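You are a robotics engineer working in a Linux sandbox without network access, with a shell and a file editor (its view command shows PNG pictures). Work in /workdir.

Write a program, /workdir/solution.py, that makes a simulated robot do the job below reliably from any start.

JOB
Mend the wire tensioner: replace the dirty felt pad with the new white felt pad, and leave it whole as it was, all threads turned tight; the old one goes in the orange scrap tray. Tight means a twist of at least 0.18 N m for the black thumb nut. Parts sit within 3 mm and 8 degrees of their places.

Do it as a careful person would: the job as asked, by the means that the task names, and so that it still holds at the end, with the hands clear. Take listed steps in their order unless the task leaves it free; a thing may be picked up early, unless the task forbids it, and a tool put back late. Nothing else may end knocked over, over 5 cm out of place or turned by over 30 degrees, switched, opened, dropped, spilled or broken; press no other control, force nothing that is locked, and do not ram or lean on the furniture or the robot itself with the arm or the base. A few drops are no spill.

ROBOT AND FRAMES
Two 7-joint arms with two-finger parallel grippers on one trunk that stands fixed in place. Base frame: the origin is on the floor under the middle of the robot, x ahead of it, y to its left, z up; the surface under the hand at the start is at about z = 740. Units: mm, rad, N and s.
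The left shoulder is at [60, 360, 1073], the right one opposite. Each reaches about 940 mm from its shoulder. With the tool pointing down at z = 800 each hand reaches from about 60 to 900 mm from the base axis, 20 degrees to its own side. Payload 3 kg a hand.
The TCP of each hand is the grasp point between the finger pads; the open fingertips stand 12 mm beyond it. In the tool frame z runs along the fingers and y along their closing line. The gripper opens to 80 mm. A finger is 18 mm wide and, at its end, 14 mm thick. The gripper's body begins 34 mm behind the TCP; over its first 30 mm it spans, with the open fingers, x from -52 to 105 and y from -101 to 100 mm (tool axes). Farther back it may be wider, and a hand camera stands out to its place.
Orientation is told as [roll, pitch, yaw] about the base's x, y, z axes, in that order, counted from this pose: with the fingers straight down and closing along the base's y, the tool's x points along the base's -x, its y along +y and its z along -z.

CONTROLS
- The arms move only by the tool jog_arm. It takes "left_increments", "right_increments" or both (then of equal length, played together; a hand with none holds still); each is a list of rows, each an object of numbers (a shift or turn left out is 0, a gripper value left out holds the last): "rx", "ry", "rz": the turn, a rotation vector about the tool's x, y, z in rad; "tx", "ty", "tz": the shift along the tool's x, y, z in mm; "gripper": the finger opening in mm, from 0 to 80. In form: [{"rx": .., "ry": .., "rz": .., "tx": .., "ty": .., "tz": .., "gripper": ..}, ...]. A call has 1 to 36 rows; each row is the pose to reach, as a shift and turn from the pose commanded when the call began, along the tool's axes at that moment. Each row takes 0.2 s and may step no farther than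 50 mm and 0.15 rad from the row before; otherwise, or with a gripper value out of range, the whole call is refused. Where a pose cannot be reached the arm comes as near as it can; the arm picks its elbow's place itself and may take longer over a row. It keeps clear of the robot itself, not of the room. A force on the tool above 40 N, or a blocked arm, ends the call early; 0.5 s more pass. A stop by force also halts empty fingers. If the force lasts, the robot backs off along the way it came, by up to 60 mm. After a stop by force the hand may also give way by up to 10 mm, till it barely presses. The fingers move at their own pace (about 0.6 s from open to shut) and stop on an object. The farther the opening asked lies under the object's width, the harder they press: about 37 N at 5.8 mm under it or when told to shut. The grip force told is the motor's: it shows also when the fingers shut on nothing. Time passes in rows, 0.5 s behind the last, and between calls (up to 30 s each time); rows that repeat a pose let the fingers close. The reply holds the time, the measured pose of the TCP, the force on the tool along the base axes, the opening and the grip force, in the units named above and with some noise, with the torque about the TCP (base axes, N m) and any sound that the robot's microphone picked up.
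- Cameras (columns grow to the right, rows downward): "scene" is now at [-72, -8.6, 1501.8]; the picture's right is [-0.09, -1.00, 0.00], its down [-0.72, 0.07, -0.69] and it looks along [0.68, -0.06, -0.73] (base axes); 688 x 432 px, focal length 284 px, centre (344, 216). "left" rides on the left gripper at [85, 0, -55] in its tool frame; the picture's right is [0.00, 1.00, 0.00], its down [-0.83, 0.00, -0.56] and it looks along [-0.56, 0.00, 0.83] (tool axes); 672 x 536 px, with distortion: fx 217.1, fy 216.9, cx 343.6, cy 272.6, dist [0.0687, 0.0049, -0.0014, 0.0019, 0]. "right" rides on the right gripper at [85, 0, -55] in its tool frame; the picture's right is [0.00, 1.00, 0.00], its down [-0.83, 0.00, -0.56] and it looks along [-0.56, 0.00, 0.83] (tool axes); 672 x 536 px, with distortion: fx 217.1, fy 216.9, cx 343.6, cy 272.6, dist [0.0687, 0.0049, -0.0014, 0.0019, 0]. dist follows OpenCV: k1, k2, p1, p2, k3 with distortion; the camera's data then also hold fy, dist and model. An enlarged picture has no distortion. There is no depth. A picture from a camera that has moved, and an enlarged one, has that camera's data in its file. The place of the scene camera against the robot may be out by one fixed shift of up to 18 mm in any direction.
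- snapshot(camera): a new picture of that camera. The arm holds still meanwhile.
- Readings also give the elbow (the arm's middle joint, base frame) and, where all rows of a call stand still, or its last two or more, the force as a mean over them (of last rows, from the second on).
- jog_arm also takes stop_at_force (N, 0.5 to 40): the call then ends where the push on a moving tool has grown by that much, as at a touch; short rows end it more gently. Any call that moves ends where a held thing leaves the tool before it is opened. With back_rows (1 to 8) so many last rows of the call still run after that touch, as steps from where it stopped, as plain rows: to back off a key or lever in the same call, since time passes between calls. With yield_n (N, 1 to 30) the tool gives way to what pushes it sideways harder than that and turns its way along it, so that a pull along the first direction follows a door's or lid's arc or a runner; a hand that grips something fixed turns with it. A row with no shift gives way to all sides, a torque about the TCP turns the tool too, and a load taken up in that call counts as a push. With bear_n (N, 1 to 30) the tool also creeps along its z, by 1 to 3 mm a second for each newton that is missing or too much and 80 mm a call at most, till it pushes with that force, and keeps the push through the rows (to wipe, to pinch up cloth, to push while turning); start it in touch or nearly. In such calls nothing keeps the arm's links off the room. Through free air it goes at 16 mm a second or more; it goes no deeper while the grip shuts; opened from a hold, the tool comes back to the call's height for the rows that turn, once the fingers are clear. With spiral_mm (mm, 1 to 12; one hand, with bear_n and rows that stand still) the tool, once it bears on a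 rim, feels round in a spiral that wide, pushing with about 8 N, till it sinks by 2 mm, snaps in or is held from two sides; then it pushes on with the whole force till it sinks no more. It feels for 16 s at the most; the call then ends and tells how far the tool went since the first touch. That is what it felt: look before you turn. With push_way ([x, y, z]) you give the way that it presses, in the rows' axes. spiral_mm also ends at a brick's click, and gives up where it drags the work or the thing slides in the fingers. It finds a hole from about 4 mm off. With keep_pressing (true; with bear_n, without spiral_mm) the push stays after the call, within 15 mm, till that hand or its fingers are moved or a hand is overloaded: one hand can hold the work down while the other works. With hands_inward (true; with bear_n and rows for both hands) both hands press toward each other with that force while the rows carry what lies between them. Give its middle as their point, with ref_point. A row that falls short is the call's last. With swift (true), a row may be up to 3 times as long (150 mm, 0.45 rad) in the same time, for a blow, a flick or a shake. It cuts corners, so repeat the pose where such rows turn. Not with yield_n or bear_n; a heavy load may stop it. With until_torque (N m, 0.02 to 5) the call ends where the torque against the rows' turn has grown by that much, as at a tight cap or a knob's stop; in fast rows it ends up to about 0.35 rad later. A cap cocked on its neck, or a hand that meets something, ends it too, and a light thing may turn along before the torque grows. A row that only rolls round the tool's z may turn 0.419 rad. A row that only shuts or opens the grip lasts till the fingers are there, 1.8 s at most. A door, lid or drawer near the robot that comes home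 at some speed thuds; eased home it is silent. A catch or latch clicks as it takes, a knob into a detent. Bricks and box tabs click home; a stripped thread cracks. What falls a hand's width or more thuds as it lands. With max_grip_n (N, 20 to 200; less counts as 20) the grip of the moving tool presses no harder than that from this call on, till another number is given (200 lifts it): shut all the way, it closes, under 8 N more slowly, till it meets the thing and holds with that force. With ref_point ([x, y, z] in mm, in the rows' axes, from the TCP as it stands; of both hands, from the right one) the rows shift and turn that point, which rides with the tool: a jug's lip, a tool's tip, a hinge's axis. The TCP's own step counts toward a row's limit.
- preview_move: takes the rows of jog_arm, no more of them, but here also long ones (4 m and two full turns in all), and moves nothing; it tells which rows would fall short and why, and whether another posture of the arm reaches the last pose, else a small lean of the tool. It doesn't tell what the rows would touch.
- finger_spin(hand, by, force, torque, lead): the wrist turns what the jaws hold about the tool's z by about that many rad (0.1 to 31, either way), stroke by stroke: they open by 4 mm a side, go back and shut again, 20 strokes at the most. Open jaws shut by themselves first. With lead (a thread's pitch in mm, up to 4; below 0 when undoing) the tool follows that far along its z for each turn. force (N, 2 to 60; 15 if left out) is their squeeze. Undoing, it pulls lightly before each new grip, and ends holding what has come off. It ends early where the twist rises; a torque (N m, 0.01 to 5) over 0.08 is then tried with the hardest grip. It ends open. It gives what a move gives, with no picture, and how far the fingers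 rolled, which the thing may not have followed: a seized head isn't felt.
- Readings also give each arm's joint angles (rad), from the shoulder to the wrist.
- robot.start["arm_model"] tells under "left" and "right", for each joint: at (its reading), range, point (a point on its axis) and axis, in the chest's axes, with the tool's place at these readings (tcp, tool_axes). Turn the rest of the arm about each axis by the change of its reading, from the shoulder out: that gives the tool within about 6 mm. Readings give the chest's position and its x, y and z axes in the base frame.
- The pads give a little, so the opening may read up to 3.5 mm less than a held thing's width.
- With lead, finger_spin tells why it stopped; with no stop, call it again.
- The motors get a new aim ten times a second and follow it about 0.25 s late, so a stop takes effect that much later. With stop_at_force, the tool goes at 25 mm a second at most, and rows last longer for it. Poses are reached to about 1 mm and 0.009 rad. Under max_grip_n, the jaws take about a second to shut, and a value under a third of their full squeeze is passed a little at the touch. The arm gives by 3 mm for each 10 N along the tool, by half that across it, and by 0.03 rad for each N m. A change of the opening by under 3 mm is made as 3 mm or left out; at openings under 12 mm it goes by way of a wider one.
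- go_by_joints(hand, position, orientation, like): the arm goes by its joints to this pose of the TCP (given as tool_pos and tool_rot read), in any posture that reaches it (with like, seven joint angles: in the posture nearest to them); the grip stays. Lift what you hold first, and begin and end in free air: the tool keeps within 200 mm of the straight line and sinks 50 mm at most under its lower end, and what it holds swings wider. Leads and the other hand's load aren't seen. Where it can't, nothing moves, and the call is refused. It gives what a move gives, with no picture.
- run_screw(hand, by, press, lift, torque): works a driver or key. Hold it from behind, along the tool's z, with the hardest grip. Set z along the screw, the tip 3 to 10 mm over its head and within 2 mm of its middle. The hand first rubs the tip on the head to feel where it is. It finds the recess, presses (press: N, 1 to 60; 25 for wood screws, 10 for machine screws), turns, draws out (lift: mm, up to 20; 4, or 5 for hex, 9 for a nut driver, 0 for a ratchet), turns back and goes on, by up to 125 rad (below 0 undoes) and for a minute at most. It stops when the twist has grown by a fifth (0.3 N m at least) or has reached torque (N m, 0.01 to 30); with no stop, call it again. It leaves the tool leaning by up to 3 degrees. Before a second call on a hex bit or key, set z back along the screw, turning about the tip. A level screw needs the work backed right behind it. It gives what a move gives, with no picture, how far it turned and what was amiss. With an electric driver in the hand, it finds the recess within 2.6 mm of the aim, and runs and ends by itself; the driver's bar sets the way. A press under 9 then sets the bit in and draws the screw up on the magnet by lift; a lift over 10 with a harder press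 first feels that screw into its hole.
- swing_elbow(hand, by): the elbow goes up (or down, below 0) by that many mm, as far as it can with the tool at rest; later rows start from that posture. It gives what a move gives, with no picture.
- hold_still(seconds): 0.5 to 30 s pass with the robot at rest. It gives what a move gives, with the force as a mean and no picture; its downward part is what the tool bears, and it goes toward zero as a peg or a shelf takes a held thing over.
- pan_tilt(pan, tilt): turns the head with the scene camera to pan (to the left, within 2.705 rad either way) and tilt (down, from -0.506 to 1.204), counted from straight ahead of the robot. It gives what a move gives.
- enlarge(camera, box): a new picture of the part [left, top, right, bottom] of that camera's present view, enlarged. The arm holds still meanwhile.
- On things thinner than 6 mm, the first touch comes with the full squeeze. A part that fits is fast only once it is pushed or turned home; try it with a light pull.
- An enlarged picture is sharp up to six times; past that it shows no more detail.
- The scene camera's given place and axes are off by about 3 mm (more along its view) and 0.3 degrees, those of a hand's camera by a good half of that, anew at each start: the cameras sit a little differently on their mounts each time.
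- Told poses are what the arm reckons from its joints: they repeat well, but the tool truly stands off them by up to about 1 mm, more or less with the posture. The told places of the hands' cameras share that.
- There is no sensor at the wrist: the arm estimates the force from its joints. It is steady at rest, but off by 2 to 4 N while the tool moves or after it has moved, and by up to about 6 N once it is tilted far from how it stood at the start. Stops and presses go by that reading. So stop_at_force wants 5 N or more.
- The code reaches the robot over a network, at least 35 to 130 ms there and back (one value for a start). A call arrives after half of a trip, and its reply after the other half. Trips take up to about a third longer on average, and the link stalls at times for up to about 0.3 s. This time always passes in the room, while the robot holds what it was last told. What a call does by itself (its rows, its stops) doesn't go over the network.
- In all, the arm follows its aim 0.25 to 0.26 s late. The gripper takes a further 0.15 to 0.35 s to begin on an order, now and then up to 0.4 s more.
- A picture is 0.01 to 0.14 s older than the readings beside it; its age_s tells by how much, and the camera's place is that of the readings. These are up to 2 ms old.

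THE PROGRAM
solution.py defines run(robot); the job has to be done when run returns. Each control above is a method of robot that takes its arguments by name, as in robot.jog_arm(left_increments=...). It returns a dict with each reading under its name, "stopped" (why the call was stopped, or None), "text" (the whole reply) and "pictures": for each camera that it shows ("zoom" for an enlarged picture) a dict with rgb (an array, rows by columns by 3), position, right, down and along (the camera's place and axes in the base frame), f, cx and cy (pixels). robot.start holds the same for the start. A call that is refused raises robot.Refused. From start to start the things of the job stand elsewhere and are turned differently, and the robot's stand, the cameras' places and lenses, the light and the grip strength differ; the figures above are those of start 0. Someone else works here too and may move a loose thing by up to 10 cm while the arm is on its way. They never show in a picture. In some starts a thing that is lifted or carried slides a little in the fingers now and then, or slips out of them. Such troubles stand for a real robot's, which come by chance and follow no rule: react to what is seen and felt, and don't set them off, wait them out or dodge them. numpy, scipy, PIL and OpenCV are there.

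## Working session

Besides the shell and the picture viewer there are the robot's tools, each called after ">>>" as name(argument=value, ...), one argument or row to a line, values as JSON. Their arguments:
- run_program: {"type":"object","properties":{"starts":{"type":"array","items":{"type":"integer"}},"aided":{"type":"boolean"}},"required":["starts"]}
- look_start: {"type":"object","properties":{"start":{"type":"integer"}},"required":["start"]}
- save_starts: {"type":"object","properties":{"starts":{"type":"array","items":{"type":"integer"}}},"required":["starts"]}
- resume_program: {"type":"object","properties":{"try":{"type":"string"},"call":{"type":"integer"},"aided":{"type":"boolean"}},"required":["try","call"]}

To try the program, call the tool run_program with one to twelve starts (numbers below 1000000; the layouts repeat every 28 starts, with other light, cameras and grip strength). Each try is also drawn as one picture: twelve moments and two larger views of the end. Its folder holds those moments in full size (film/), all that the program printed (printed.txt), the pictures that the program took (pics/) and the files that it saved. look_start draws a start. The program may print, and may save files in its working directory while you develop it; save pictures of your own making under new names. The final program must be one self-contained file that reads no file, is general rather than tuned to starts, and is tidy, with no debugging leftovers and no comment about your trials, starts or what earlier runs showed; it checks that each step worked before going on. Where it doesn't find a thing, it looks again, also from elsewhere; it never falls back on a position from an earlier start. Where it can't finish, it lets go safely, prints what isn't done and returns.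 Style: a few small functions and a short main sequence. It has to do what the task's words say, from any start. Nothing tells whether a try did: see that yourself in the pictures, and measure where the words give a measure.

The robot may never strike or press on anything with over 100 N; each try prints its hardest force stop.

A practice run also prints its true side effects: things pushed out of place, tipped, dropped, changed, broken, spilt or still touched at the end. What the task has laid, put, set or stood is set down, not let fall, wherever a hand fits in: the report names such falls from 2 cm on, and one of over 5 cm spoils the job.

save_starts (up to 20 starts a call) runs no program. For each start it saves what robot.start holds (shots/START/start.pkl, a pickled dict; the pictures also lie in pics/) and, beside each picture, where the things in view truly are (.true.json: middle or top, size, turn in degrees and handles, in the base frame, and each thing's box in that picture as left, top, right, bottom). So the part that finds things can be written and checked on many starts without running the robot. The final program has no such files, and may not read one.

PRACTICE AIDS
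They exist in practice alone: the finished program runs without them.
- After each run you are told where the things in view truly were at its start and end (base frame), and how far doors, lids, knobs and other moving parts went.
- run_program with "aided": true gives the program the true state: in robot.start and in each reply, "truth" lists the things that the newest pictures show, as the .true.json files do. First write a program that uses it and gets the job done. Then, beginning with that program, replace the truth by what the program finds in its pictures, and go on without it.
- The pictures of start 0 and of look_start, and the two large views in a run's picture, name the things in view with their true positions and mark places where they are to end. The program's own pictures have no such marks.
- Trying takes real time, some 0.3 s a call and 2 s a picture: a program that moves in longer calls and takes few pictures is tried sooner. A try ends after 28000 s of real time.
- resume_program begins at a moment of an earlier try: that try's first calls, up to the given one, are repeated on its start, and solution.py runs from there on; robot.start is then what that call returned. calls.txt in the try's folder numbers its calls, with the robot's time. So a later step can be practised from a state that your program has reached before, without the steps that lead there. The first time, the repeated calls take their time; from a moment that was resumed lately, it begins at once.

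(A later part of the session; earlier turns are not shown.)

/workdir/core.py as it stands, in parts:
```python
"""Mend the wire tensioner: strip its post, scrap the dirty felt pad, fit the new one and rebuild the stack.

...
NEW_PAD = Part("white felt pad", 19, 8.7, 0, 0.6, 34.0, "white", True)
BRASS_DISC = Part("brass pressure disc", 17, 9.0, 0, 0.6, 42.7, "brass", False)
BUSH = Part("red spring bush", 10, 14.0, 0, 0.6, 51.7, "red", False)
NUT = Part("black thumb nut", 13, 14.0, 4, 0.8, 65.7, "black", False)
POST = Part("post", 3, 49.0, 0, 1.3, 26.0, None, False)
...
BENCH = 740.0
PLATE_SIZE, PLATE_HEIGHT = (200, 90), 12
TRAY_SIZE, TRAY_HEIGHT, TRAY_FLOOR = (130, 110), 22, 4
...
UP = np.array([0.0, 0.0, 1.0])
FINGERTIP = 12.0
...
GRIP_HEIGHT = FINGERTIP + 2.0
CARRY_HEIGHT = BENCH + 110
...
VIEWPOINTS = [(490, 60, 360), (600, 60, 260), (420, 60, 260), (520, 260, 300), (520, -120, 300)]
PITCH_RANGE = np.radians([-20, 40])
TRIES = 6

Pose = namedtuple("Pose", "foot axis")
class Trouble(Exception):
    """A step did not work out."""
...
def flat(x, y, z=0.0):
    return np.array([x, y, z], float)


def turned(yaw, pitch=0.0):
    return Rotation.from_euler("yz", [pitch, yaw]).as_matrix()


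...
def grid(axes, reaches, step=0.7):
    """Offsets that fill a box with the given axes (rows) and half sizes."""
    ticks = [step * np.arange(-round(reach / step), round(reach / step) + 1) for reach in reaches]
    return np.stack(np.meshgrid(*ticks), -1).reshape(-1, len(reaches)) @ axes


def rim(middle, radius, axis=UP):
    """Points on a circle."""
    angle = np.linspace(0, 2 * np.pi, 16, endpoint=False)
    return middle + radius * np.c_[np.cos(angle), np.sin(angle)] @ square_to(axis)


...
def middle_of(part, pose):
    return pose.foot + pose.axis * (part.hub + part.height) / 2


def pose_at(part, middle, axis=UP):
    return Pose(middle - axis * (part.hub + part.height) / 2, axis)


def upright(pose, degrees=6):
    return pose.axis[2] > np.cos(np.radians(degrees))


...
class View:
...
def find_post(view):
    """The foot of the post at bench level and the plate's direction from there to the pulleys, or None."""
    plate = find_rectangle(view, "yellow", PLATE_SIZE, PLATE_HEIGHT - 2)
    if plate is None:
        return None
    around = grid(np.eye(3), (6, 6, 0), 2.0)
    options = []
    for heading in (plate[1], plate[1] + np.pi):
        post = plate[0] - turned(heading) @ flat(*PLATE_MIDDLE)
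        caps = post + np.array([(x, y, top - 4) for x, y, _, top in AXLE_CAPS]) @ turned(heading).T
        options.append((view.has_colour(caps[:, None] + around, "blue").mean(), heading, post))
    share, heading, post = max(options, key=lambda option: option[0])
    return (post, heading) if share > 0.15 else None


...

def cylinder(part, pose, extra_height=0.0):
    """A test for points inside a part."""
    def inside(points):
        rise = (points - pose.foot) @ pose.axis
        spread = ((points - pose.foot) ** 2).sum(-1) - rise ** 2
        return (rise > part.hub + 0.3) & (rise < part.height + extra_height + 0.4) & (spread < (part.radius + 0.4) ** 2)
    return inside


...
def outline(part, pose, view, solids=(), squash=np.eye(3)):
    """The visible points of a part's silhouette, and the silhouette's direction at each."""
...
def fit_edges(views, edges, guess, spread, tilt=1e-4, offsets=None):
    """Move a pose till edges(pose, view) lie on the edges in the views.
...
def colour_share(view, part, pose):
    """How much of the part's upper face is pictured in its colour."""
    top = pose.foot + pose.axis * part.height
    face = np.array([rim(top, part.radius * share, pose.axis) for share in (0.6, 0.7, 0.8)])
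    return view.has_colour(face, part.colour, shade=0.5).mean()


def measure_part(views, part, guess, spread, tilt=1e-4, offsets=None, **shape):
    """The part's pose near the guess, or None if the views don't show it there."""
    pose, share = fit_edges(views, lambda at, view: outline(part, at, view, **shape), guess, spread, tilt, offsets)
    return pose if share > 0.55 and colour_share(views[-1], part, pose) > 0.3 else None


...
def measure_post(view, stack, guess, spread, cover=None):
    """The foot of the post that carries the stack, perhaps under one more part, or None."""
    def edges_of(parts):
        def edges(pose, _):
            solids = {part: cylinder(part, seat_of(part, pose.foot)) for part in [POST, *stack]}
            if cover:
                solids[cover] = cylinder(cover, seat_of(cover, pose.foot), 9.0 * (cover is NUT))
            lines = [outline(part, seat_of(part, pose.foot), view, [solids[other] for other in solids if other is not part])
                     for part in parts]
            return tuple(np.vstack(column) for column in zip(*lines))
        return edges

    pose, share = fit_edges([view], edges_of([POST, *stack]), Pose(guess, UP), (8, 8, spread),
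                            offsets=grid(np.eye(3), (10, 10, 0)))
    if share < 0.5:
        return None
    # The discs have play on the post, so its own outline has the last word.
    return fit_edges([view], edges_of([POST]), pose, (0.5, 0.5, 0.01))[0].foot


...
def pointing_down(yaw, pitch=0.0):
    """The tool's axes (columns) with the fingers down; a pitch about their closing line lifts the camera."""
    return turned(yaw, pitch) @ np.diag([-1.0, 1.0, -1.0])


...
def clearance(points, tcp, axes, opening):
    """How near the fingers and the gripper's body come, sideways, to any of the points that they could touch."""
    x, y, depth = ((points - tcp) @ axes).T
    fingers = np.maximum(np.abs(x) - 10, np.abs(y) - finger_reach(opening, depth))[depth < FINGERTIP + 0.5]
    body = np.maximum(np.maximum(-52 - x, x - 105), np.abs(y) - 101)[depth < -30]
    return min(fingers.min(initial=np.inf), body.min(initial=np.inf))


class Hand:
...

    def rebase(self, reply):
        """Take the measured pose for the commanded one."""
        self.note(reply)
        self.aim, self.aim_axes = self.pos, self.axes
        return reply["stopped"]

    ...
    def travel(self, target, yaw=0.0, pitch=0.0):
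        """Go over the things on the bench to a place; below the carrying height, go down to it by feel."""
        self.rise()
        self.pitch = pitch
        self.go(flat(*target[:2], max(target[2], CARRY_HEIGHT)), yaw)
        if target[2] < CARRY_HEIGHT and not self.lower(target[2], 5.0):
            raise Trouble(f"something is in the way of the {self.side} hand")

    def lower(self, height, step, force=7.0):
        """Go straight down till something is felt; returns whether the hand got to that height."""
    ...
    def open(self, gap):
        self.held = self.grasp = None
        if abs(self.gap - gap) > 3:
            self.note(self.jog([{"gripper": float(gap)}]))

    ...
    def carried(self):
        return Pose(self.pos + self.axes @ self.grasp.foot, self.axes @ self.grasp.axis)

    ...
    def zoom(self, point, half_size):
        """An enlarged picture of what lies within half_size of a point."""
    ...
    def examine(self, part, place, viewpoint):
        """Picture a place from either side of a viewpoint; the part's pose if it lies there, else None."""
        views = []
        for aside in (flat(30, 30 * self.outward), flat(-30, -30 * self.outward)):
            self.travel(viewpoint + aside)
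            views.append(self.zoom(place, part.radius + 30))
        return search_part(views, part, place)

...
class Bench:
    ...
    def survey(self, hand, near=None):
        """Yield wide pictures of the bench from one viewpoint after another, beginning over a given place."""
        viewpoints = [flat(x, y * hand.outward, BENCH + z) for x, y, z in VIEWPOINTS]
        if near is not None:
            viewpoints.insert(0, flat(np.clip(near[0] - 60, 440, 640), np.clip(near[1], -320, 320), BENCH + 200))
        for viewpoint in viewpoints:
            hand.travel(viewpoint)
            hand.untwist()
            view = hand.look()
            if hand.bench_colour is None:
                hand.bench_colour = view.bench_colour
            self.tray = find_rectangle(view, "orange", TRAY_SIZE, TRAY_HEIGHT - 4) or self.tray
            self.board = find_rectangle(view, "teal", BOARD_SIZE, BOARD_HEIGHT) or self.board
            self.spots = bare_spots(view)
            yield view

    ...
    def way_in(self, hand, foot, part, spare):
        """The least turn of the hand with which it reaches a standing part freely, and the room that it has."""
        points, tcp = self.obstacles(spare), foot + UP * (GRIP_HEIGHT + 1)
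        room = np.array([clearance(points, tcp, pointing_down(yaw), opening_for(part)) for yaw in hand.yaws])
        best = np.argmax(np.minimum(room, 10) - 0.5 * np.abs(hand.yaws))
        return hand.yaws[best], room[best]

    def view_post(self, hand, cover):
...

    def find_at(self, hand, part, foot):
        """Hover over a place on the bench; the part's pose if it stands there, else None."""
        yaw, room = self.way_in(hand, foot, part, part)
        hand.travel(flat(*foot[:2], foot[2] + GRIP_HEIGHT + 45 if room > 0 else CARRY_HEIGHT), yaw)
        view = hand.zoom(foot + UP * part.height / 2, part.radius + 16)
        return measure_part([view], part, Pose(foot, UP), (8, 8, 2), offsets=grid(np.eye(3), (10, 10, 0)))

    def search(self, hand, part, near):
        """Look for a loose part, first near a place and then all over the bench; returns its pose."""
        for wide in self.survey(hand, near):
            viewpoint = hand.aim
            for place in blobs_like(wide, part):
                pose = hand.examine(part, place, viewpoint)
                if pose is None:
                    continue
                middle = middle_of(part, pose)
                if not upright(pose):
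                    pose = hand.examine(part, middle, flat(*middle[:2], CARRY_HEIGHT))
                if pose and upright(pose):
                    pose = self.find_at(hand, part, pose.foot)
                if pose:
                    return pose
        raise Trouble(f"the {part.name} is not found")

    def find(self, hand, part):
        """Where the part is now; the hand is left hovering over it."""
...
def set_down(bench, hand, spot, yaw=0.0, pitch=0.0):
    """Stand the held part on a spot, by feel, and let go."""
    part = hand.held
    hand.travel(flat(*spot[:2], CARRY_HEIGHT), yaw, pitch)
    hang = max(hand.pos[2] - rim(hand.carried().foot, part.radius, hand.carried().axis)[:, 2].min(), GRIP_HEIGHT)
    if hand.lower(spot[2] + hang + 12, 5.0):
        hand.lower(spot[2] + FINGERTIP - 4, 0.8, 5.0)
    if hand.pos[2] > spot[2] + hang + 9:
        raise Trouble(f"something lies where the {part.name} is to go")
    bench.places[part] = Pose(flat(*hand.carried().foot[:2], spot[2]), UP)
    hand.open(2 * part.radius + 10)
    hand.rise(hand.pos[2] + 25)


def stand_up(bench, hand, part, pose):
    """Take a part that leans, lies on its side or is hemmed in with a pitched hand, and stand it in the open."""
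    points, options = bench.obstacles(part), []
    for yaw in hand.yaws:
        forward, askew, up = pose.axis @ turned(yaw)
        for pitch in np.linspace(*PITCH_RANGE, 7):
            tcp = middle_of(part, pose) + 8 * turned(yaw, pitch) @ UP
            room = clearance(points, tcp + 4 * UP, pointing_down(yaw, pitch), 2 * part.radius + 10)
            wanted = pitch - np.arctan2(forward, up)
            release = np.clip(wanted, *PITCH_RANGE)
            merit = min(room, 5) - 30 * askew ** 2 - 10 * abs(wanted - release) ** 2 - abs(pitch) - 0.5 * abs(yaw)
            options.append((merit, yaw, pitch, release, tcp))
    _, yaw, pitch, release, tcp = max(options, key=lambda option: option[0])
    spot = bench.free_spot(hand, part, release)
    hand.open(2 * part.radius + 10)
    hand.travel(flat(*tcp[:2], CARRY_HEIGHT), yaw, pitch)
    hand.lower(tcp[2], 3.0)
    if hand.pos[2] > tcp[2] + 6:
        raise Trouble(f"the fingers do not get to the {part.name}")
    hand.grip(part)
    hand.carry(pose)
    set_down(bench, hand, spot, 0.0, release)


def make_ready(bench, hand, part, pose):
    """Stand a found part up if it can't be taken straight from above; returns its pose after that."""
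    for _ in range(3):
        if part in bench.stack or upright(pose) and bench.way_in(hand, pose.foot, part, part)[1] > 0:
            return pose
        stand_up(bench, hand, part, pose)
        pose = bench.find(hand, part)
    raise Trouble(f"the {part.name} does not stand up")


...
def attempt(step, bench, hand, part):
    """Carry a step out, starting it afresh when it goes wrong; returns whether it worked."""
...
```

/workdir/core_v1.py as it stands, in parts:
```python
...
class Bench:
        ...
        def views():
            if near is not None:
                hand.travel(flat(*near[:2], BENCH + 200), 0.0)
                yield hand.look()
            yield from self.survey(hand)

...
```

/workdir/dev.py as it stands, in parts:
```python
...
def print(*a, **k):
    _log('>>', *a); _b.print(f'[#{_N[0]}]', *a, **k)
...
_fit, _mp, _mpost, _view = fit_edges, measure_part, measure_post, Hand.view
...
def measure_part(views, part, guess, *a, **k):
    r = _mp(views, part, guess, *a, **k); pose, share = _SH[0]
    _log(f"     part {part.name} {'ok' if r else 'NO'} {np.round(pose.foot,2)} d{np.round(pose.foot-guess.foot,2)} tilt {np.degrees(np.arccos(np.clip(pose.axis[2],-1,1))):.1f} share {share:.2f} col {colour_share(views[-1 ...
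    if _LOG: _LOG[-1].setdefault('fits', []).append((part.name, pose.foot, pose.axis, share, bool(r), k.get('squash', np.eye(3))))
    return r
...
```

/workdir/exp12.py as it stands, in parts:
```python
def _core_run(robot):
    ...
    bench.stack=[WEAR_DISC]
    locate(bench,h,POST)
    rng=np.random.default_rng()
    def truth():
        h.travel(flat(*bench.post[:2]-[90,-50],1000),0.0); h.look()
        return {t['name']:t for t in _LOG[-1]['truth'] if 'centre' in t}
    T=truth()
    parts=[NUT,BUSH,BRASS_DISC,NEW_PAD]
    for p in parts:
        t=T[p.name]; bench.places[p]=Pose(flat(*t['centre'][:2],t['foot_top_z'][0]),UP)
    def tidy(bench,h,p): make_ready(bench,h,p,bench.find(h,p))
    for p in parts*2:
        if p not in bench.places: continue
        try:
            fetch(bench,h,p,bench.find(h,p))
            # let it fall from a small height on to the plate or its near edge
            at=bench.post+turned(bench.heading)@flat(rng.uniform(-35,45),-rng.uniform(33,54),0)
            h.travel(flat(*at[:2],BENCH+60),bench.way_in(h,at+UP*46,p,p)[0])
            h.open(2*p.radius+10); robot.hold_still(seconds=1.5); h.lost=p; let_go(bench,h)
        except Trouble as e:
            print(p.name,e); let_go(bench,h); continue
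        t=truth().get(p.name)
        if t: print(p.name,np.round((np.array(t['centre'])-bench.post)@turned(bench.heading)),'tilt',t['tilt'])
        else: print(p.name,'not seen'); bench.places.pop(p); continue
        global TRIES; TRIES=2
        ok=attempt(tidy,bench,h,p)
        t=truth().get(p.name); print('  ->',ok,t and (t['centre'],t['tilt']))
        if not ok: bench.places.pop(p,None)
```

```bash
cd /workdir && grep -n "srch\|part " runs/022_start13/log.txt | grep -v "srch.*NO" | sed 's/ \+/ /g; s/pressure disc//; s/thumb nut//; s/spring bush//; s/felt pad//' | cut -c1-190 | grep "srch\|black" | head -40
python3 - <<'E'
import re,glob,numpy as np
D=[]
for f in glob.glob('/workdir/runs/01[4-7]_*/log.txt'):
    L=open(f).read().split('\n'); lev=None
    for i,l in enumerate(L):
        m=re.search(r'post n\d ok \[ *(\S+) +(\S+) +([\d.]+)',l)
        if m and lev is None: lev=float(m[3])
        m=re.search(r'part black thumb nut ok \[ *(\S+) +(\S+) +([\d.]+)',l)
        if m and float(m[3])<750 and 'find_at' in L[i-1]: D.append((float(m[3])-lev,float(m[3])-740))
D=np.array(D); print(len(D),D.min(0),D.max(0),D.mean(0),D.std(0))
E
```

```text
16: part black  ok [575.18 -32.66 740.65] d[-0.82 -0.66 0.65] tilt 0.0 share 0.99 col 1.00 TRUE [576.0, -32.0, 747.0] tilt 0 z[740.0, 754.0]
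21: part black  ok [574.63 -32.37 740.5 ] d[-0.56 0.29 -0.15] tilt 0.0 share 1.00 col 1.00 TRUE [576.0, -32.0, 747.0] tilt 0 z[740.0, 754.0]
35: part black  NO [ 685.42 -141. 740.49] d[8.72 5.9 0.49] tilt 0.0 share 0.44 col 1.00 TRUE [678.0, -146.0, 761.0] tilt 0 z[754.0, 768.0]
39: part black  NO [684.82 -91.33 804.9 ] d[-0.02 -0.06 -0.62] tilt 0.0 share 0.14 col 0.08 TRUE [678.0, -146.0, 761.0] tilt 0 z[754.0, 768.0]
46: srch black  ok mid [ 678.3 -146.9 761.2] axis [-0.04 -0. 1. ] tilt 2.5 share 0.65 [0.65, 0.65, 0.65, 0.65, 0.55, 0.46] TRUE [678.0, -146.0, 761.0] tilt 0 z[754.0, 768.0]
49: part black  ok [ 677.62 -146.94 754.54] d[-1.11 -0.1 2.32] tilt 0.0 share 1.00 col 1.00 TRUE [678.0, -146.0, 761.0] tilt 0 z[754.0, 768.0]
67: part black  ok [575.75 -34.22 740.71] d[-0.62 0.53 0.71] tilt 0.0 share 1.00 col 1.00 TRUE [576.0, -34.0, 747.0] tilt 0 z[740.0, 754.0]
105: srch red  ok mid [641.4 -93.2 759.8] axis [0. 0.02 1. ] tilt 1.0 share 0.96 [0.95, 0.95, 0.92, 0.96, 0.64, 0.58] TRUE [641.0, -93.0, 761.0] tilt 0 z[754.0, 768.0]
190: srch brass  ok mid [ 687.3 -149.5 755.8] axis [-0.03 0.05 1. ] tilt 3.5 share 0.64 [0.55, 0.55, 0.64, 0.56, 0.55, 0.38] TRUE [686.0, -148.0, 758.0] tilt 0 z[754.0, 763.0]
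238: srch white  ok mid [ 663.8 -157.5 757.6] axis [-0.79 -0.42 0.45] tilt 63.3 share 0.99 [0.39, 0.99, 0.99, 0.45, 0.99, 0.54] TRUE [663.0, -157.0, 759.0] tilt 65 z[733.0, 785.0]
243: srch white  ok mid [ 663.4 -157.2 758.6] axis [-0.79 -0.42 0.44] tilt 64.0 share 1.00 [0.46, 1.0, 1.0, 0.49, 0.54, 0.45] TRUE [663.0, -157.0, 759.0] tilt 65 z[733.0, 785.0]
268: part black  ok [575.52 -34.28 740.74] d[-0.23 -0.06 0.03] tilt 0.0 share 0.99 col 1.00 TRUE [576.0, -34.0, 747.0] tilt 0 z[740.0, 754.0]
273: part black  ok [575.06 -34.18 740.6 ] d[-0.46 0.1 -0.15] tilt 0.0 share 1.00 col 1.00 TRUE [576.0, -34.0, 747.0] tilt 0 z[740.0, 754.0]
287: part black  NO [ 663.29 -131.39 740.43] d[8.09 2.81 0.43] tilt 0.0 share 0.28 col 0.19 TRUE [591.0, -157.0, 747.0] tilt 180 z[740.0, 754.0]
291: part black  NO [685.31 -91.48 805.19] d[-0.03 -0.11 -0.35] tilt 0.0 share 0.12 col 0.08 TRUE [591.0, -157.0, 747.0] tilt 180 z[740.0, 754.0]
298: srch black  ok mid [ 590.6 -157.5 745. ] axis [ 0.03 -0.02 1. ] tilt 2.1 share 0.85 [0.81, 0.81, 0.85, 0.78, 0.83, 0.83] TRUE [591.0, -157.0, 747.0] tilt 180 z[740.0, 754.0]
302: part black  ok [ 590.43 -156.63 736.91] d[0.09 0.78 0.86] tilt 0.0 share 0.97 col 1.00 TRUE [591.0, -157.0, 747.0] tilt 180 z[740.0, 754.0]
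340: srch red  ok mid [ 587.1 -203.1 747.1] axis [ 0. -0.01 1. ] tilt 0.4 share 0.91 [0.91, 0.91, 0.91, 0.91, 0.89, 0.75] TRUE [587.0, -202.0, 747.0] tilt 0 z[740.0, 754.0]
381: srch white  ok mid [ 673. -128.8 764.3] axis [-0.25 0.28 0.93] tilt 21.9 share 0.99 [0.62, 0.99, 0.61, 0.54, 0.77, 0.71] TRUE [673.0, -128.0, 765.0] tilt 22 z[751.0, 779.0]
386: srch white  ok mid [ 673.2 -128.7 764.6] axis [-0.26 0.28 0.92] tilt 22.3 share 1.00 [1.0, 1.0, 1.0, 0.59, 0.71, 0.72] TRUE [673.0, -128.0, 765.0] tilt 22 z[751.0, 779.0]
405: srch white  ok mid [ 672.9 -128.8 764.1] axis [-0.26 0.28 0.93] tilt 22.2 share 0.97 [0.56, 0.62, 0.54, 0.77, 0.97, 0.97] TRUE [673.0, -128.0, 765.0] tilt 22 z[751.0, 779.0]
410: srch white  ok mid [ 672.9 -128.8 764.9] axis [-0.24 0.28 0.93] tilt 21.6 share 1.00 [1.0, 1.0, 1.0, 0.71, 0.65, 1.0] TRUE [673.0, -128.0, 765.0] tilt 22 z[751.0, 779.0]
52 [-732.5853 -732.5953] [1.7  1.23] [-13.26971731 -13.502025  ] [100.7248974  100.69348816]
```

```bash
cd /workdir && python3 - <<'E'
import re,glob,numpy as np
D=[]
for f in glob.glob('/workdir/runs/01[4-7]_*/log.txt'):
    L=open(f).read().split('\n'); lev=None
    for i,l in enumerate(L):
        m=re.search(r'post n\d ok \[ *(\S+) +(\S+) +([\d.]+)',l)
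        if m and lev is None: lev=float(m[3])
        m=re.search(r'part black thumb nut ok \[ *(\S+) +(\S+) +([\d.]+)',l)
        if m and 700<float(m[3])<750 and 'find_at' in L[i-1]: D.append((float(m[3])-lev,float(m[3])-740))
D=np.array(D); print(len(D),D.min(0),D.max(0),D.mean(0),D.std(0))
E
sed -n 296,303p runs/022_start13/log.txt | cut -c1-100; sed -n 14,15p runs/022_start13/log.txt | cut -c1-100
```

```text
51 [ 0.2  -0.07] [1.7  1.23] [0.8345098  0.59784314] [0.341848   0.24360297]
  #243 704.4 jog_ go<travel<examine<search l [564.8, -164.5, 939.6] y0.002 gap 43.7 g0.1 E[256, 181,
  #244 704.4 enla zoom<examine<search<find l [564.8, -164.5, 939.6] y0.002 gap 43.7 g0.1 E[256, 181,
     srch black thumb nut ok mid [ 590.6 -157.5  745. ] axis [ 0.03 -0.02  1.  ] tilt 2.1 share 0.85
  #245 707.5 jog_ go<travel<find_at<search l [591.0, -156.6, 849.3] y-0.923 gap 43.7 g0.0 E[295, 180
  #246 710.5 jog_ lower<travel<find_at<search l [590.9, -157.4, 795.9] y-0.923 gap 43.7 g0.1 E[303, 
  #247 710.5 enla zoom<find_at<search<find l [590.9, -157.4, 795.9] y-0.923 gap 43.7 g0.1 E[303, 172
     part black thumb nut ok [ 590.43 -156.63  736.91] d[0.09 0.78 0.86] tilt 0.0 share 0.97 col 1.0
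  #248 712.1 jog_ go<rise<travel<truth l [590.3, -156.9, 850.1] y-0.923 gap 43.7 g0.1 E[296, 182, 12
  #13 367.2 jog_ lower<travel<find_at<find l [576.2, -31.8, 798.8] y0.002 gap 59.9 g0.0 E[284, 219, 
  #14 367.2 enla zoom<find_at<find l [576.2, -31.8, 798.8] y0.002 gap 59.9 g0.0 E[284, 219, 1263]   
```

```bash
cd /workdir && python3 - <<'E'
s=open('core.py').read()
def rep(a,b,n=1):
    global s
    assert s.count(a)==n,(a,s.count(a))
    s=s.replace(a,b)
rep('PLATE_SIZE, PLATE_HEIGHT = (200, 90), 12','PLATE_SIZE, PLATE_HEIGHT = (200, 90), 14')
rep('PLATE_SIZE, PLATE_HEIGHT - 2)','PLATE_SIZE, PLATE_HEIGHT - 4)')
rep('''PITCH_RANGE = np.radians([-20, 40])
''','''REACH = 780.0
''')
rep('''    def rebase(self, reply):''','''    def beyond_reach(self, point):
        """The level shift by which a wrist over that point lies too far from the shoulder."""
        way = (point - self.arm["point"][0]) * [1, 1, 0]
        return way * max(1 - REACH / np.linalg.norm(way), 0)

    def rebase(self, reply):''')
rep('''            self.travel(viewpoint + aside)
''','''            self.travel(viewpoint + aside - self.beyond_reach(viewpoint + aside))
''')
rep('''            hand.travel(viewpoint)
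''','''            hand.travel(viewpoint - hand.beyond_reach(viewpoint))
''')
rep('''        return hand.yaws[best], room[best]
''','''        return hand.yaws[best], room[best] > 0 and np.linalg.norm(hand.beyond_reach(foot)) < 15
''')
rep('"""The least turn of the hand with which it reaches a standing part freely, and the room that it has."""',
    '"""The best turn of the hand for taking a standing part straight from above, and whether that can be done."""')
rep('''        yaw, room = self.way_in(hand, foot, part, part)
        hand.travel(flat(*foot[:2], foot[2] + GRIP_HEIGHT + 45 if room > 0 else CARRY_HEIGHT), yaw)
        view = hand.zoom(foot + UP * part.height / 2, part.radius + 16)
        return measure_part([view], part, Pose(foot, UP), (8, 8, 2), offsets=grid(np.eye(3), (10, 10, 0)))
''','''        yaw, free = self.way_in(hand, foot, part, part)
        high = flat(*foot[:2], CARRY_HEIGHT) - hand.beyond_reach(foot)
        hand.travel(foot + UP * (GRIP_HEIGHT + 45) if free else high, yaw)
        view = hand.zoom(foot + UP * part.height / 2, part.radius + 16)
        pose = measure_part([view], part, Pose(foot, UP), (8, 8, 2), offsets=grid(np.eye(3), (10, 10, 0)))
        upside_down = pose and part.hub and pose.foot[2] < self.post_level[hand] - part.hub / 3
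        return pose_at(part, middle_of(part, pose), -UP) if upside_down else pose
''')
rep('bench.way_in(hand, pose.foot, part, part)[1] > 0:','bench.way_in(hand, pose.foot, part, part)[1]:')
rep('''    hang = max(hand.pos[2] - rim(hand.carried().foot, part.radius, hand.carried().axis)[:, 2].min(), GRIP_HEIGHT)
    if hand.lower(spot[2] + hang + 12, 5.0):
        hand.lower(spot[2] + FINGERTIP - 4, 0.8, 5.0)
''','''    pose = hand.carried()
    lowest = max(FINGERTIP - 4, 3 - 105 * np.sin(pitch) - 34 * np.cos(pitch))
    hang = max(hand.pos[2] - rim(pose.foot, part.radius, pose.axis)[:, 2].min(), GRIP_HEIGHT, lowest)
    if hand.lower(spot[2] + hang + 12, 5.0):
        hand.lower(spot[2] + lowest, 0.8, 5.0)
''')
rep('''        for pitch in np.linspace(*PITCH_RANGE, 7):
            tcp = middle_of(part, pose) + 8 * turned(yaw, pitch) @ UP
            room = clearance(points, tcp + 4 * UP, pointing_down(yaw, pitch), 2 * part.radius + 10)
            wanted = pitch - np.arctan2(forward, up)
            release = np.clip(wanted, *PITCH_RANGE)
            merit = min(room, 5) - 30 * askew ** 2 - 10 * abs(wanted - release) ** 2 - abs(pitch) - 0.5 * abs(yaw)
            options.append((merit, yaw, pitch, release, tcp))
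    _, yaw, pitch, release, tcp = max(options, key=lambda option: option[0])
''','''        lean = (np.arctan2(forward, up) + 2) % (2 * np.pi) - 2
        for pitch in np.radians(np.arange(-20, 41, 10)):
            back = turned(yaw, pitch) @ UP
            tcp = middle_of(part, pose) + 8 * back
            room = clearance(points, tcp + 4 * UP, pointing_down(yaw, pitch), 2 * part.radius + 10)
            release = np.clip(pitch - lean, np.radians(-35), np.radians(40))
            cost = (np.linalg.norm(hand.beyond_reach(tcp + 200 * back)) - min(room, 5) + 30 * askew ** 2
                    + 10 * (pitch - lean - release) ** 2 + abs(pitch) + abs(release) + abs(yaw) / 2)
            options.append((cost, yaw, pitch, release, tcp))
    _, yaw, pitch, release, tcp = min(options, key=lambda option: option[0])
''')
open('core.py','w').write(s)
e=open('exp12.py').read()
i=e.index('    for p in parts:\n')
open('exp13.py','w').write(e[:i]+'''    global TRIES; TRIES=2
    def tidy(bench,h,p): make_ready(bench,h,p,bench.find(h,p))
    for p in parts:
        t=T[p.name]; print(p.name,t['centre'],t['tilt']); bench.places[p]=Pose(flat(*t['centre'][:2],BENCH),UP)
    for p in parts:
        ok=attempt(tidy,bench,h,p)
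        t=truth().get(p.name); print(p.name,'  ->',ok,t and (t['centre'],t['tilt']))
''')
E
cat core.py dev.py exp13.py > solution.py
```

```text
(no output)
```

>>> resume_program(
  try="022_start13",
  call=446,
  aided=true,
)

```text
start 13: the program ran to its end; ended at 1016 s after 118 calls; force stops 0; side effects: none; picture: runs/023_start13/film.png
truly, at the start (base frame, mm): tensioner plate middle [712.0, -120.0, 777.0], turned -47.0 degrees; pink wear disc middle [685.0, -91.0, 770.0], turned -47.0 degrees; white felt pad middle [730.0, 184.0, 750.0], turned -76.0 degrees; brass pressure disc middle [685.0, -91.0, 787.0], turned -47.0 degrees; red spring bush middle [685.0, -91.0, 799.0], turned -47.0 degrees; large wire pulley middle [743.0, -130.0, 774.0], turned -47.0 degrees; small wire pulley middle [749.0, -186.0, 774.0], turned -47.0 degrees; black thumb nut middle [685.0, -91.0, 813.0], turned -47.0 degrees; blue axle cap middle [743.0, -130.0, 788.0], turned -47.0 degrees; blue axle cap middle [749.0, -186.0, 788.0], turned -47.0 degrees; dirty felt pad middle [685.0, -91.0, 778.0], turned -47.0 degrees; orange scrap tray top [686.0, -306.0, 744.0], turned -89.0 degrees; spares board middle [730.0, 184.0, 743.0], turned -76.0 degrees; orange scrap tray middle [686.0, -306.0, 751.0], turned -89.0 degrees; tensioner leaflet middle [969.0, -49.0, 873.0], turned -92.0 degrees
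truly, at the end (base frame, mm): tensioner plate middle [712.0, -120.0, 777.0], turned -47.0 degrees; pink wear disc middle [685.0, -91.0, 770.0], turned -47.0 degrees; white felt pad middle [730.0, 184.0, 750.0], turned -76.0 degrees; brass pressure disc middle [575.0, -122.0, 744.0], turned -102.0 degrees; red spring bush middle [579.0, -29.0, 747.0], turned 42.0 degrees; large wire pulley middle [743.0, -130.0, 774.0], turned -47.0 degrees; small wire pulley middle [749.0, -186.0, 774.0], turned -47.0 degrees; black thumb nut middle [657.0, -145.0, 747.0], turned -44.0 degrees; blue axle cap middle [743.0, -129.0, 788.0], turned -47.0 degrees; blue axle cap middle [749.0, -186.0, 788.0], turned -47.0 degrees; dirty felt pad middle [686.0, -305.0, 748.0], turned -36.0 degrees; orange scrap tray top [686.0, -306.0, 744.0], turned -89.0 degrees; orange scrap tray middle [686.0, -306.0, 751.0], turned -89.0 degrees; spares board middle [730.0, 184.0, 743.0], turned -76.0 degrees; tensioner leaflet middle [969.0, -49.0, 873.0], turned -92.0 degrees
[#12] black thumb nut [654.0, -143.0, 747.0] 0
[#12] red spring bush [652.0, -129.0, 761.0] 0
[#12] brass pressure disc [687.0, -143.0, 758.0] 0
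[#12] white felt pad [730.0, 184.0, 750.0] 0
[#20] While trying to tidy the black thumb nut: the fingers do not get to the black thumb nut
[#30] While trying to tidy the black thumb nut: the fingers do not get to the black thumb nut
[#33] black thumb nut   -> False ([657.0, -145.0, 747.0], 0)
[#65] red spring bush   -> True ([579.0, -29.0, 747.0], 0)
[#102] brass pressure disc   -> True ([575.0, -122.0, 744.0], 0)
[#118] white felt pad   -> True ([730.0, 184.0, 750.0], 0)
```

```bash
cd /workdir && python3 - <<'E'
e=open('exp12.py').read()
i=e.index('    def tidy(')
open('exp13.py','w').write(e[:i]+'''    global TRIES; TRIES=2
    def tidy(bench,h,p): make_ready(bench,h,p,bench.find(h,p))
    def say(w,p):
        t=truth().get(p.name); print(p.name,w,t and (t['centre'],t['tilt']))
    for p in (NUT,BUSH):
        pose=bench.find(h,p)
        stand_up(bench,h,p,pose_at(p,middle_of(p,pose),-UP)); say('turned once',p)
        if p is NUT:
            pose=bench.find(h,p); print(pose)
            stand_up(bench,h,p,pose_at(p,middle_of(p,pose),-pose.axis)); say('turned twice',p)
        say(f'tidy {attempt(tidy,bench,h,p)}',p)
''')
E
cat core.py dev.py exp13.py > solution.py
```

```text
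(no output)
```

>>> resume_program(
  try="016_start13",
  call=109,
  aided=true,
)

```text
start 13: the program ran to its end; ended at 569 s after 122 calls; force stops 0; side effects: none; picture: runs/024_start13/film.png
truly, at the start (base frame, mm): tensioner plate middle [712.0, -120.0, 777.0], turned -47.0 degrees; pink wear disc middle [685.0, -91.0, 770.0], turned -47.0 degrees; white felt pad middle [730.0, 184.0, 750.0], turned -76.0 degrees; brass pressure disc middle [685.0, -91.0, 787.0], turned -47.0 degrees; red spring bush middle [685.0, -91.0, 799.0], turned -47.0 degrees; large wire pulley middle [743.0, -130.0, 774.0], turned -47.0 degrees; small wire pulley middle [749.0, -186.0, 774.0], turned -47.0 degrees; black thumb nut middle [685.0, -91.0, 813.0], turned -47.0 degrees; blue axle cap middle [743.0, -130.0, 788.0], turned -47.0 degrees; blue axle cap middle [749.0, -186.0, 788.0], turned -47.0 degrees; dirty felt pad middle [685.0, -91.0, 778.0], turned -47.0 degrees; orange scrap tray top [686.0, -306.0, 744.0], turned -89.0 degrees; spares board middle [730.0, 184.0, 743.0], turned -76.0 degrees; orange scrap tray middle [686.0, -306.0, 751.0], turned -89.0 degrees; tensioner leaflet middle [969.0, -49.0, 873.0], turned -92.0 degrees
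truly, at the end (base frame, mm): tensioner plate middle [712.0, -120.0, 777.0], turned -47.0 degrees; pink wear disc middle [685.0, -91.0, 770.0], turned -47.0 degrees; white felt pad middle [730.0, 184.0, 750.0], turned -76.0 degrees; brass pressure disc middle [575.0, 58.0, 744.0], turned -39.0 degrees; red spring bush middle [515.0, -149.0, 747.0], turned 77.0 degrees; large wire pulley middle [743.0, -130.0, 774.0], turned -47.0 degrees; small wire pulley middle [749.0, -186.0, 774.0], turned -47.0 degrees; black thumb nut middle [566.0, -12.0, 747.0], turned 80.0 degrees; blue axle cap middle [743.0, -129.0, 788.0], turned -47.0 degrees; blue axle cap middle [749.0, -186.0, 788.0], turned -47.0 degrees; dirty felt pad middle [686.0, -305.0, 748.0], turned -36.0 degrees; orange scrap tray top [686.0, -306.0, 744.0], turned -89.0 degrees; orange scrap tray middle [686.0, -306.0, 751.0], turned -89.0 degrees; spares board middle [730.0, 184.0, 743.0], turned -76.0 degrees; tensioner leaflet middle [969.0, -49.0, 873.0], turned -92.0 degrees
[#30] black thumb nut turned once ([525.0, -81.0, 753.0], 90)
[#33] Pose(foot=array([527.23274052, -80.54659523, 741.04576154]), axis=array([ 5.99007647e-08, -2.97240540e-08,  1.00000000e+00]))
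[#49] black thumb nut turned twice ([566.0, -12.0, 747.0], 0)
[#67] black thumb nut tidy True ([566.0, -12.0, 747.0], 0)
[#87] red spring bush turned once ([494.0, -79.0, 750.0], 90)
[#122] red spring bush tidy True ([515.0, -149.0, 747.0], 0)
```

```bash
cd /workdir && grep -n "srch\|part black" runs/024_start13/log.txt | sed 's/ \+/ /g; s/pressure disc//; s/thumb nut//; s/spring bush//; s/felt pad//' | cut -c1-190; cat > shares.py <<'E'
import re,glob,sys,collections,numpy as np
D=collections.defaultdict(list)
for pat in sys.argv[1:]:
  for f in glob.glob(f'/workdir/runs/{pat}*/log.txt'):
    who=None
    for l in open(f):
        m=re.search(r'enla zoom<(\w+)',l)
        if m: who=m[1]
        m=re.search(r'(part|srch) (\w+) .* ok .*share ([\d.]+)(?: col ([\d.]+))?',l)
        if m: D[who,m[2]].append((float(m[3]),float(m[4] or 1)))
        m=re.search(r'post (n\d) ok .*share ([\d.]+) stack .* ([\d.]+)( TRUE|$)',l.rstrip())
        if m: D['post',m[1]].append((float(m[3]),1))
for k in sorted(D):
    a=np.array(D[k]); print(k,len(a),'share',np.sort(a[:,0])[:3],np.median(a[:,0]),'col',a[:,1].min())
E
python3 shares.py 015 016 017
```

```text
16: part black  ok [575.19 -32.65 740.71] d[-0.81 -0.65 0.71] tilt 0.0 share 0.99 col 1.00 TRUE [576.0, -32.0, 747.0] tilt 0 z[740.0, 754.0]
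37: part black  ok [527.23 -80.55 741.05] d[9.65 0.77 1.05] tilt 0.0 share 0.74 col 1.00 TRUE [525.0, -81.0, 753.0] tilt 90 z[738.0, 768.0]
59: part black  NO [542.42 -17.31 740.21] d[ 3.64 -4.88 0.21] tilt 0.0 share 0.12 col 0.38 TRUE [566.0, -12.0, 747.0] tilt 0 z[740.0, 754.0]
64: part black  NO [685.59 -91.56 804.95] d[-0.04 -0.14 -0.59] tilt 0.0 share 0.15 col 0.12 TRUE [566.0, -12.0, 747.0] tilt 0 z[740.0, 754.0]
71: srch black  ok mid [566.4 -12.4 748.3] axis [-0.03 -0.01 1. ] tilt 2.0 share 0.92 [0.89, 0.89, 0.9, 0.92, 0.88, 0.7] TRUE [566.0, -12.0, 747.0] tilt 0 z[740.0, 754.0]
75: part black  ok [565.74 -11.94 740.58] d[-0.97 0.41 1.31] tilt 0.0 share 0.99 col 1.00 TRUE [566.0, -12.0, 747.0] tilt 0 z[740.0, 754.0]
117: srch red  ok mid [494.1 -79.6 749.2] axis [ 0.98 -0.2 0.02] tilt 88.7 share 0.68 [0.35, 0.43, 0.49, 0.68, 0.56, 0.46] TRUE [494.0, -79.0, 750.0] tilt 90 z[739.0, 761.0]
122: srch red  ok mid [494.7 -79.4 749. ] axis [-0.98 0.18 0.02] tilt 89.0 share 0.98 [0.31, 0.97, 0.98, 0.97, 0.97, 0.53] TRUE [494.0, -79.0, 750.0] tilt 90 z[739.0, 761.0]
('find_at', 'black') 46 share [0.97 0.97 0.99] 1.0 col 1.0
('find_at', 'brass') 45 share [0.97 0.97 0.97] 0.99 col 1.0
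('find_at', 'dirty') 21 share [0.99 1.   1.  ] 1.0 col 0.99
('find_at', 'red') 44 share [0.97 0.97 0.97] 0.98 col 1.0
('find_at', 'white') 22 share [0.82 1.   1.  ] 1.0 col 1.0
('measure_grasp', 'black') 21 share [0.91 0.93 0.95] 0.98 col 1.0
('measure_grasp', 'brass') 21 share [0.95 0.98 0.98] 1.0 col 1.0
('measure_grasp', 'red') 21 share [0.69 0.72 0.84] 1.0 col 1.0
('measure_grasp', 'white') 21 share [0.75 0.76 0.91] 0.97 col 0.61
('post', 'n1') 63 share [0.61 0.65 0.65] 0.86 col 1.0
('post', 'n2') 87 share [0.67 0.68 0.71] 0.91 col 1.0
('post', 'n3') 65 share [0.7  0.71 0.71] 0.82 col 1.0
('post', 'n4') 65 share [0.65 0.68 0.68] 0.85 col 1.0
('post', 'n5') 23 share [0.92 0.93 0.93] 0.96 col 1.0
('sightings', 'black') 1 share [1.] 1.0 col 1.0
('sightings', 'brass') 3 share [0.9  0.91 0.94] 0.91 col 1.0
('sightings', 'white') 24 share [0.61 0.63 0.64] 0.95 col 1.0
('take_hold', 'black') 67 share [0.94 0.96 0.96] 0.99 col 1.0
('take_hold', 'brass') 45 share [0.93 0.94 0.95] 0.99 col 0.89
('take_hold', 'dirty') 21 share [0.92 0.93 0.95] 1.0 col 0.93
('take_hold', 'red') 44 share [0.9  0.97 0.98] 1.0 col 0.83
('take_hold', 'white') 22 share [0.76 0.78 0.79] 0.98 col 1.0
('view_post', 'black') 44 share [0.88 0.93 0.93] 1.0 col 1.0
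('view_post', 'brass') 44 share [0.78 0.8  0.84] 0.93 col 0.88
('view_post', 'dirty') 21 share [0.98 1.   1.  ] 1.0 col 0.92
('view_post', 'red') 44 share [0.98 0.98 0.98] 1.0 col 0.83
('view_post', 'white') 21 share [0.8  0.91 0.97] 0.98 col 0.99
```

```bash
cd /workdir && python3 - <<'E'
s=open('core.py').read()
def rep(a,b,n=1):
    global s
    assert s.count(a)==n,(a,s.count(a))
    s=s.replace(a,b)
rep('''def measure_part(views, part, guess, spread, tilt=1e-4, offsets=None, **shape):
    """The part's pose near the guess, or None if the views don't show it there."""
    pose, share = fit_edges(views, lambda at, view: outline(part, at, view, **shape), guess, spread, tilt, offsets)
    return pose if share > 0.55 and colour_share(views[-1], part, pose) > 0.3 else None
''','''def measure_part(view, part, guess, spread, tilt=1e-4, offsets=None, least=0.55, **shape):
    """The part's pose near the guess, or None if the view shows less than the least share of its outline there."""
    pose, share = fit_edges([view], lambda at, _: outline(part, at, view, **shape), guess, spread, tilt, offsets)
    return pose if share > least and colour_share(view, part, pose) > 0.3 else None
''')
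s=s.replace('measure_part([view],','measure_part(view,')
rep('def find_at(self, hand, part, foot):','def find_at(self, hand, part, foot, least=0.9):')
rep('(8, 8, 2), offsets=grid(np.eye(3), (10, 10, 0)))','(8, 8, 2), offsets=grid(np.eye(3), (10, 10, 0)), least=least)')
rep('''        pose = measure_part(view, part, Pose(foot, UP), (8, 8, 2), offsets=grid(np.eye(3), (10, 10, 0)), least=least)''',
'''        pose = measure_part(view, part, Pose(foot, UP), (8, 8, 2), offsets=SIDEWAYS, least=least)''')
rep('''    pose, share = fit_edges([view], edges_of([POST, *stack]), Pose(guess, UP), (8, 8, spread),
                            offsets=grid(np.eye(3), (10, 10, 0)))
''','''    pose, share = fit_edges([view], edges_of([POST, *stack]), Pose(guess, UP), (8, 8, spread), offsets=SIDEWAYS)
''')
rep('''def cylinder(part''','''SIDEWAYS = grid(np.eye(3), (10, 10, 0))


def cylinder(part''')
i=s.index('                pose = hand.examine(part, place, viewpoint)'); j=s.index('        raise Trouble(f"the {part.name} is not found")')
s=s[:i]+'''                rough = hand.examine(part, place, viewpoint)
                pose = rough and self.confirm(hand, part, rough)
                if pose:
                    return pose
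'''+s[j:]
rep('''    def search(self''','''    def confirm(self, hand, part, rough):
        """Measure from close by a part that was seen from afar; its pose, or None."""
        pose = self.find_at(hand, part, rough.foot) if upright(rough) else None
        if pose is None:
            pose = hand.examine(part, middle_of(part, rough), flat(*rough.foot[:2], CARRY_HEIGHT))
            if pose and upright(pose):
                pose = self.find_at(hand, part, pose.foot, least=0.55)
        return pose

    def search(self''')
open('core.py','w').write(s)
d=open('dev.py').read()
d=d.replace('def measure_part(views, part','def measure_part(view, part').replace('_mp(views, part','_mp(view, part').replace('colour_share(views[-1],part,pose)','colour_share(view,part,pose)')
open('dev.py','w').write(d)
E
cat core.py dev.py exp13.py > solution.py
```

```text
(no output)
```

>>> resume_program(
  try="016_start13",
  call=109,
  aided=true,
)

```text
start 13: the program ran to its end; ended at 559 s after 121 calls; force stops 0; side effects: none; picture: runs/025_start13/film.png
truly, at the start (base frame, mm): tensioner plate middle [712.0, -120.0, 777.0], turned -47.0 degrees; pink wear disc middle [685.0, -91.0, 770.0], turned -47.0 degrees; white felt pad middle [730.0, 184.0, 750.0], turned -76.0 degrees; brass pressure disc middle [685.0, -91.0, 787.0], turned -47.0 degrees; red spring bush middle [685.0, -91.0, 799.0], turned -47.0 degrees; large wire pulley middle [743.0, -130.0, 774.0], turned -47.0 degrees; small wire pulley middle [749.0, -186.0, 774.0], turned -47.0 degrees; black thumb nut middle [685.0, -91.0, 813.0], turned -47.0 degrees; blue axle cap middle [743.0, -130.0, 788.0], turned -47.0 degrees; blue axle cap middle [749.0, -186.0, 788.0],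 turned -47.0 degrees; dirty felt pad middle [685.0, -91.0, 778.0], turned -47.0 degrees; orange scrap tray top [686.0, -306.0, 744.0], turned -89.0 degrees; spares board middle [730.0, 184.0, 743.0], turned -76.0 degrees; orange scrap tray middle [686.0, -306.0, 751.0], turned -89.0 degrees; tensioner leaflet middle [969.0, -49.0, 873.0], turned -92.0 degrees
truly, at the end (base frame, mm): tensioner plate middle [712.0, -120.0, 777.0], turned -47.0 degrees; pink wear disc middle [685.0, -91.0, 770.0], turned -47.0 degrees; white felt pad middle [730.0, 184.0, 750.0], turned -76.0 degrees; brass pressure disc middle [575.0, 58.0, 744.0], turned -39.0 degrees; red spring bush middle [486.0, -204.0, 747.0], turned -59.0 degrees; large wire pulley middle [743.0, -130.0, 774.0], turned -47.0 degrees; small wire pulley middle [749.0, -186.0, 774.0], turned -47.0 degrees; black thumb nut middle [496.0, -82.0, 747.0], turned 76.0 degrees; blue axle cap middle [743.0, -129.0, 788.0], turned -47.0 degrees; blue axle cap middle [749.0, -186.0, 788.0], turned -47.0 degrees; dirty felt pad middle [686.0, -305.0, 748.0], turned -36.0 degrees; orange scrap tray top [686.0, -306.0, 744.0], turned -89.0 degrees; orange scrap tray middle [686.0, -306.0, 751.0], turned -89.0 degrees; spares board middle [730.0, 184.0, 743.0], turned -76.0 degrees; tensioner leaflet middle [969.0, -49.0, 873.0], turned -92.0 degrees
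[#30] black thumb nut turned once ([526.0, -76.0, 753.0], 90)
[#47] Pose(foot=array([533.60561513, -76.8443596 , 751.46766549]), axis=array([-0.99965358, -0.00311939,  0.02613398]))
[#61] black thumb nut turned twice ([533.0, -10.0, 747.0], 180)
[#109] black thumb nut tidy True ([496.0, -82.0, 747.0], 0)
Traceback (most recent call last):
  File "solution.py", line 1120, in run
    _core_run(_Spy(robot))
    ~~~~~~~~~^^^^^^^^^^^^^
  File "solution.py", line 1150, in _core_run
    stand_up(bench,h,p,pose_at(p,middle_of(p,pose),-UP)); say('turned once',p)
    ~~~~~~~~^^^^^^^^^^^^^^^^^^^^^^^^^^^^^^^^^^^^^^^^^^^^
  File "solution.py", line 870, in stand_up
    set_down(bench, hand, spot, 0.0, release)
    ~~~~~~~~^^^^^^^^^^^^^^^^^^^^^^^^^^^^^^^^^
  File "solution.py", line 834, in set_down
    hand.travel(flat(*spot[:2], CARRY_HEIGHT), yaw, pitch)
    ~~~~~~~~~~~^^^^^^^^^^^^^^^^^^^^^^^^^^^^^^^^^^^^^^^^^^^
  File "solution.py", line 525, in travel
    self.rise()
    ~~~~~~~~~^^
  File "solution.py", line 521, in rise
    self.go(flat(*self.aim[:2], height), step=15.0)
    ~~~~~~~^^^^^^^^^^^^^^^^^^^^^^^^^^^^^^^^^^^^^^^^
  File "solution.py", line 504, in go
    stopped = self.move(target, pointing_down(yaw, self.pitch), step)
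  File "solution.py", line 495, in move
    self.check_hold()
    ~~~~~~~~~~~~~~~^^
  File "solution.py", line 575, in check_hold
    raise Trouble(f"the {part.name} is not in the {self.side} hand")
<run_path>.Trouble: the red spring bush is not in the left hand
```

```bash
cd /workdir && tail -9 runs/025_start13/log.txt | cut -c1-210; grep "stand_up" runs/025_start13/log.txt | grep "lower\|grip" | cut -c1-150
```

```text
  #113 538.5 jog_ go<rise<travel<survey l [573.4, -126.6, 850.2] y-0.007 gap 35.6 g0.1 E[255, 166, 1248]   
  #114 541.2 jog_ go<travel<survey<free_spot l [491.2, 59.8, 1100.8] y0.002 gap 35.6 g0.0 E[106, 329, 1395]   
  #115 541.2 snap look<survey<free_spot<stand_up l [491.2, 59.8, 1100.8] y0.002 gap 35.6 g0.0 E[106, 329, 1395]   
  #116 542.4 jog_ open<stand_up l [491.2, 59.5, 1100.6] y0.002 gap 29.7 g0.0 E[106, 330, 1395]   
  #117 546.7 jog_ go<travel<stand_up l [570.1, -131.2, 850.0] y-2.237 gap 29.7 g0.0 E[245, 125, 1206]   
  #118 554.2 jog_ lower<stand_up l [570.4, -131.3, 755.5] y-2.236 gap 29.7 g0.1 E[257, 110, 1147] {'stop_at_force': 7.0} STOP  34 (left hand): the force on the tool changed by as much as was asked 
  #119 555.6 jog_ lower<stand_up l [570.8, -131.5, 755.5] y-2.234 gap 29.7 g0.1 E[257, 110, 1147] {'stop_at_force': 7.0} STOP  4 (left hand): the force on the tool changed by as much as was asked; 
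  #120 557.0 jog_ grip<stand_up l [570.7, -131.5, 755.5] y-2.234 gap 19.1 g31.4 E[257, 110, 1147] {'max_grip_n': 35}  
  #121 559.0 jog_ go<rise<travel<set_down l [570.6, -131.5, 850.1] y-2.227 gap 11.3 g0.0 E[244, 125, 1206]  STOP  8 (left hand): the held thing left the tool;  
  #20 384.6 jog_ lower<stand_up l [574.1, -37.0, 755.8] y-1.957 gap 37.6 g0.1 E[293, 160, 1184] {'stop_at_force': 7.0}  
  #21 385.9 jog_ grip<stand_up l [574.0, -37.0, 755.7] y-1.957 gap 24.8 g32.1 E[293, 160, 1184] {'max_grip_n': 35}  
  #24 395.7 jog_ lower<set_down<stand_up l [522.0, -76.0, 787.0] y-0.007 gap 24.8 g32.4 E[214, 148, 1269] {'stop_at_force': 7.0}  
  #25 399.5 jog_ lower<set_down<stand_up l [522.1, -75.9, 775.4] y-0.007 gap 24.8 g32.3 E[215, 143, 1261] {'stop_at_force': 5.0}  
  #51 437.3 jog_ lower<stand_up l [529.1, -77.1, 758.1] y-0.011 gap 35.8 g0.0 E[322, 176, 1139] {'stop_at_force': 7.0}  
  #52 438.5 jog_ grip<stand_up l [529.2, -76.9, 758.0] y-0.007 gap 24.8 g33.7 E[321, 176, 1140] {'max_grip_n': 35}  
  #55 446.9 jog_ lower<set_down<stand_up l [542.4, -10.1, 787.4] y0.001 gap 24.8 g33.1 E[153, 97, 1244] {'stop_at_force': 7.0}  
  #56 450.8 jog_ lower<set_down<stand_up l [542.2, -10.7, 775.2] y-0.002 gap 24.8 g32.8 E[152, 90, 1231] {'stop_at_force': 5.0}  
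  #82 490.7 jog_ lower<stand_up<make_ready<tidy l [538.0, -10.5, 755.5] y-0.002 gap 35.8 g0.1 E[326, 202, 1174] {'stop_at_force': 7.0} STOP  34 (left 
  #83 492.1 jog_ lower<stand_up<make_ready<tidy l [537.9, -10.6, 755.4] y0.0 gap 35.8 g0.3 E[326, 202, 1174] {'stop_at_force': 7.0} STOP  4 (left hand
  #84 493.2 jog_ grip<stand_up<make_ready<tidy l [538.0, -10.5, 755.4] y0.0 gap 24.7 g33.3 E[326, 202, 1174] {'max_grip_n': 35}  
  #87 501.8 jog_ lower<set_down<stand_up<make_ready l [523.9, -82.1, 787.3] y-0.002 gap 24.7 g33.7 E[146, 92, 1240] {'stop_at_force': 7.0}  
  #88 505.5 jog_ lower<set_down<stand_up<make_ready l [523.9, -82.1, 775.4] y-0.005 gap 24.7 g33.3 E[144, 85, 1228] {'stop_at_force': 5.0}  
  #118 554.2 jog_ lower<stand_up l [570.4, -131.3, 755.5] y-2.236 gap 29.7 g0.1 E[257, 110, 1147] {'stop_at_force': 7.0} STOP  34 (left hand): the for
  #119 555.6 jog_ lower<stand_up l [570.8, -131.5, 755.5] y-2.234 gap 29.7 g0.1 E[257, 110, 1147] {'stop_at_force': 7.0} STOP  4 (left hand): the forc
  #120 557.0 jog_ grip<stand_up l [570.7, -131.5, 755.5] y-2.234 gap 19.1 g31.4 E[257, 110, 1147] {'max_grip_n': 35}  
```

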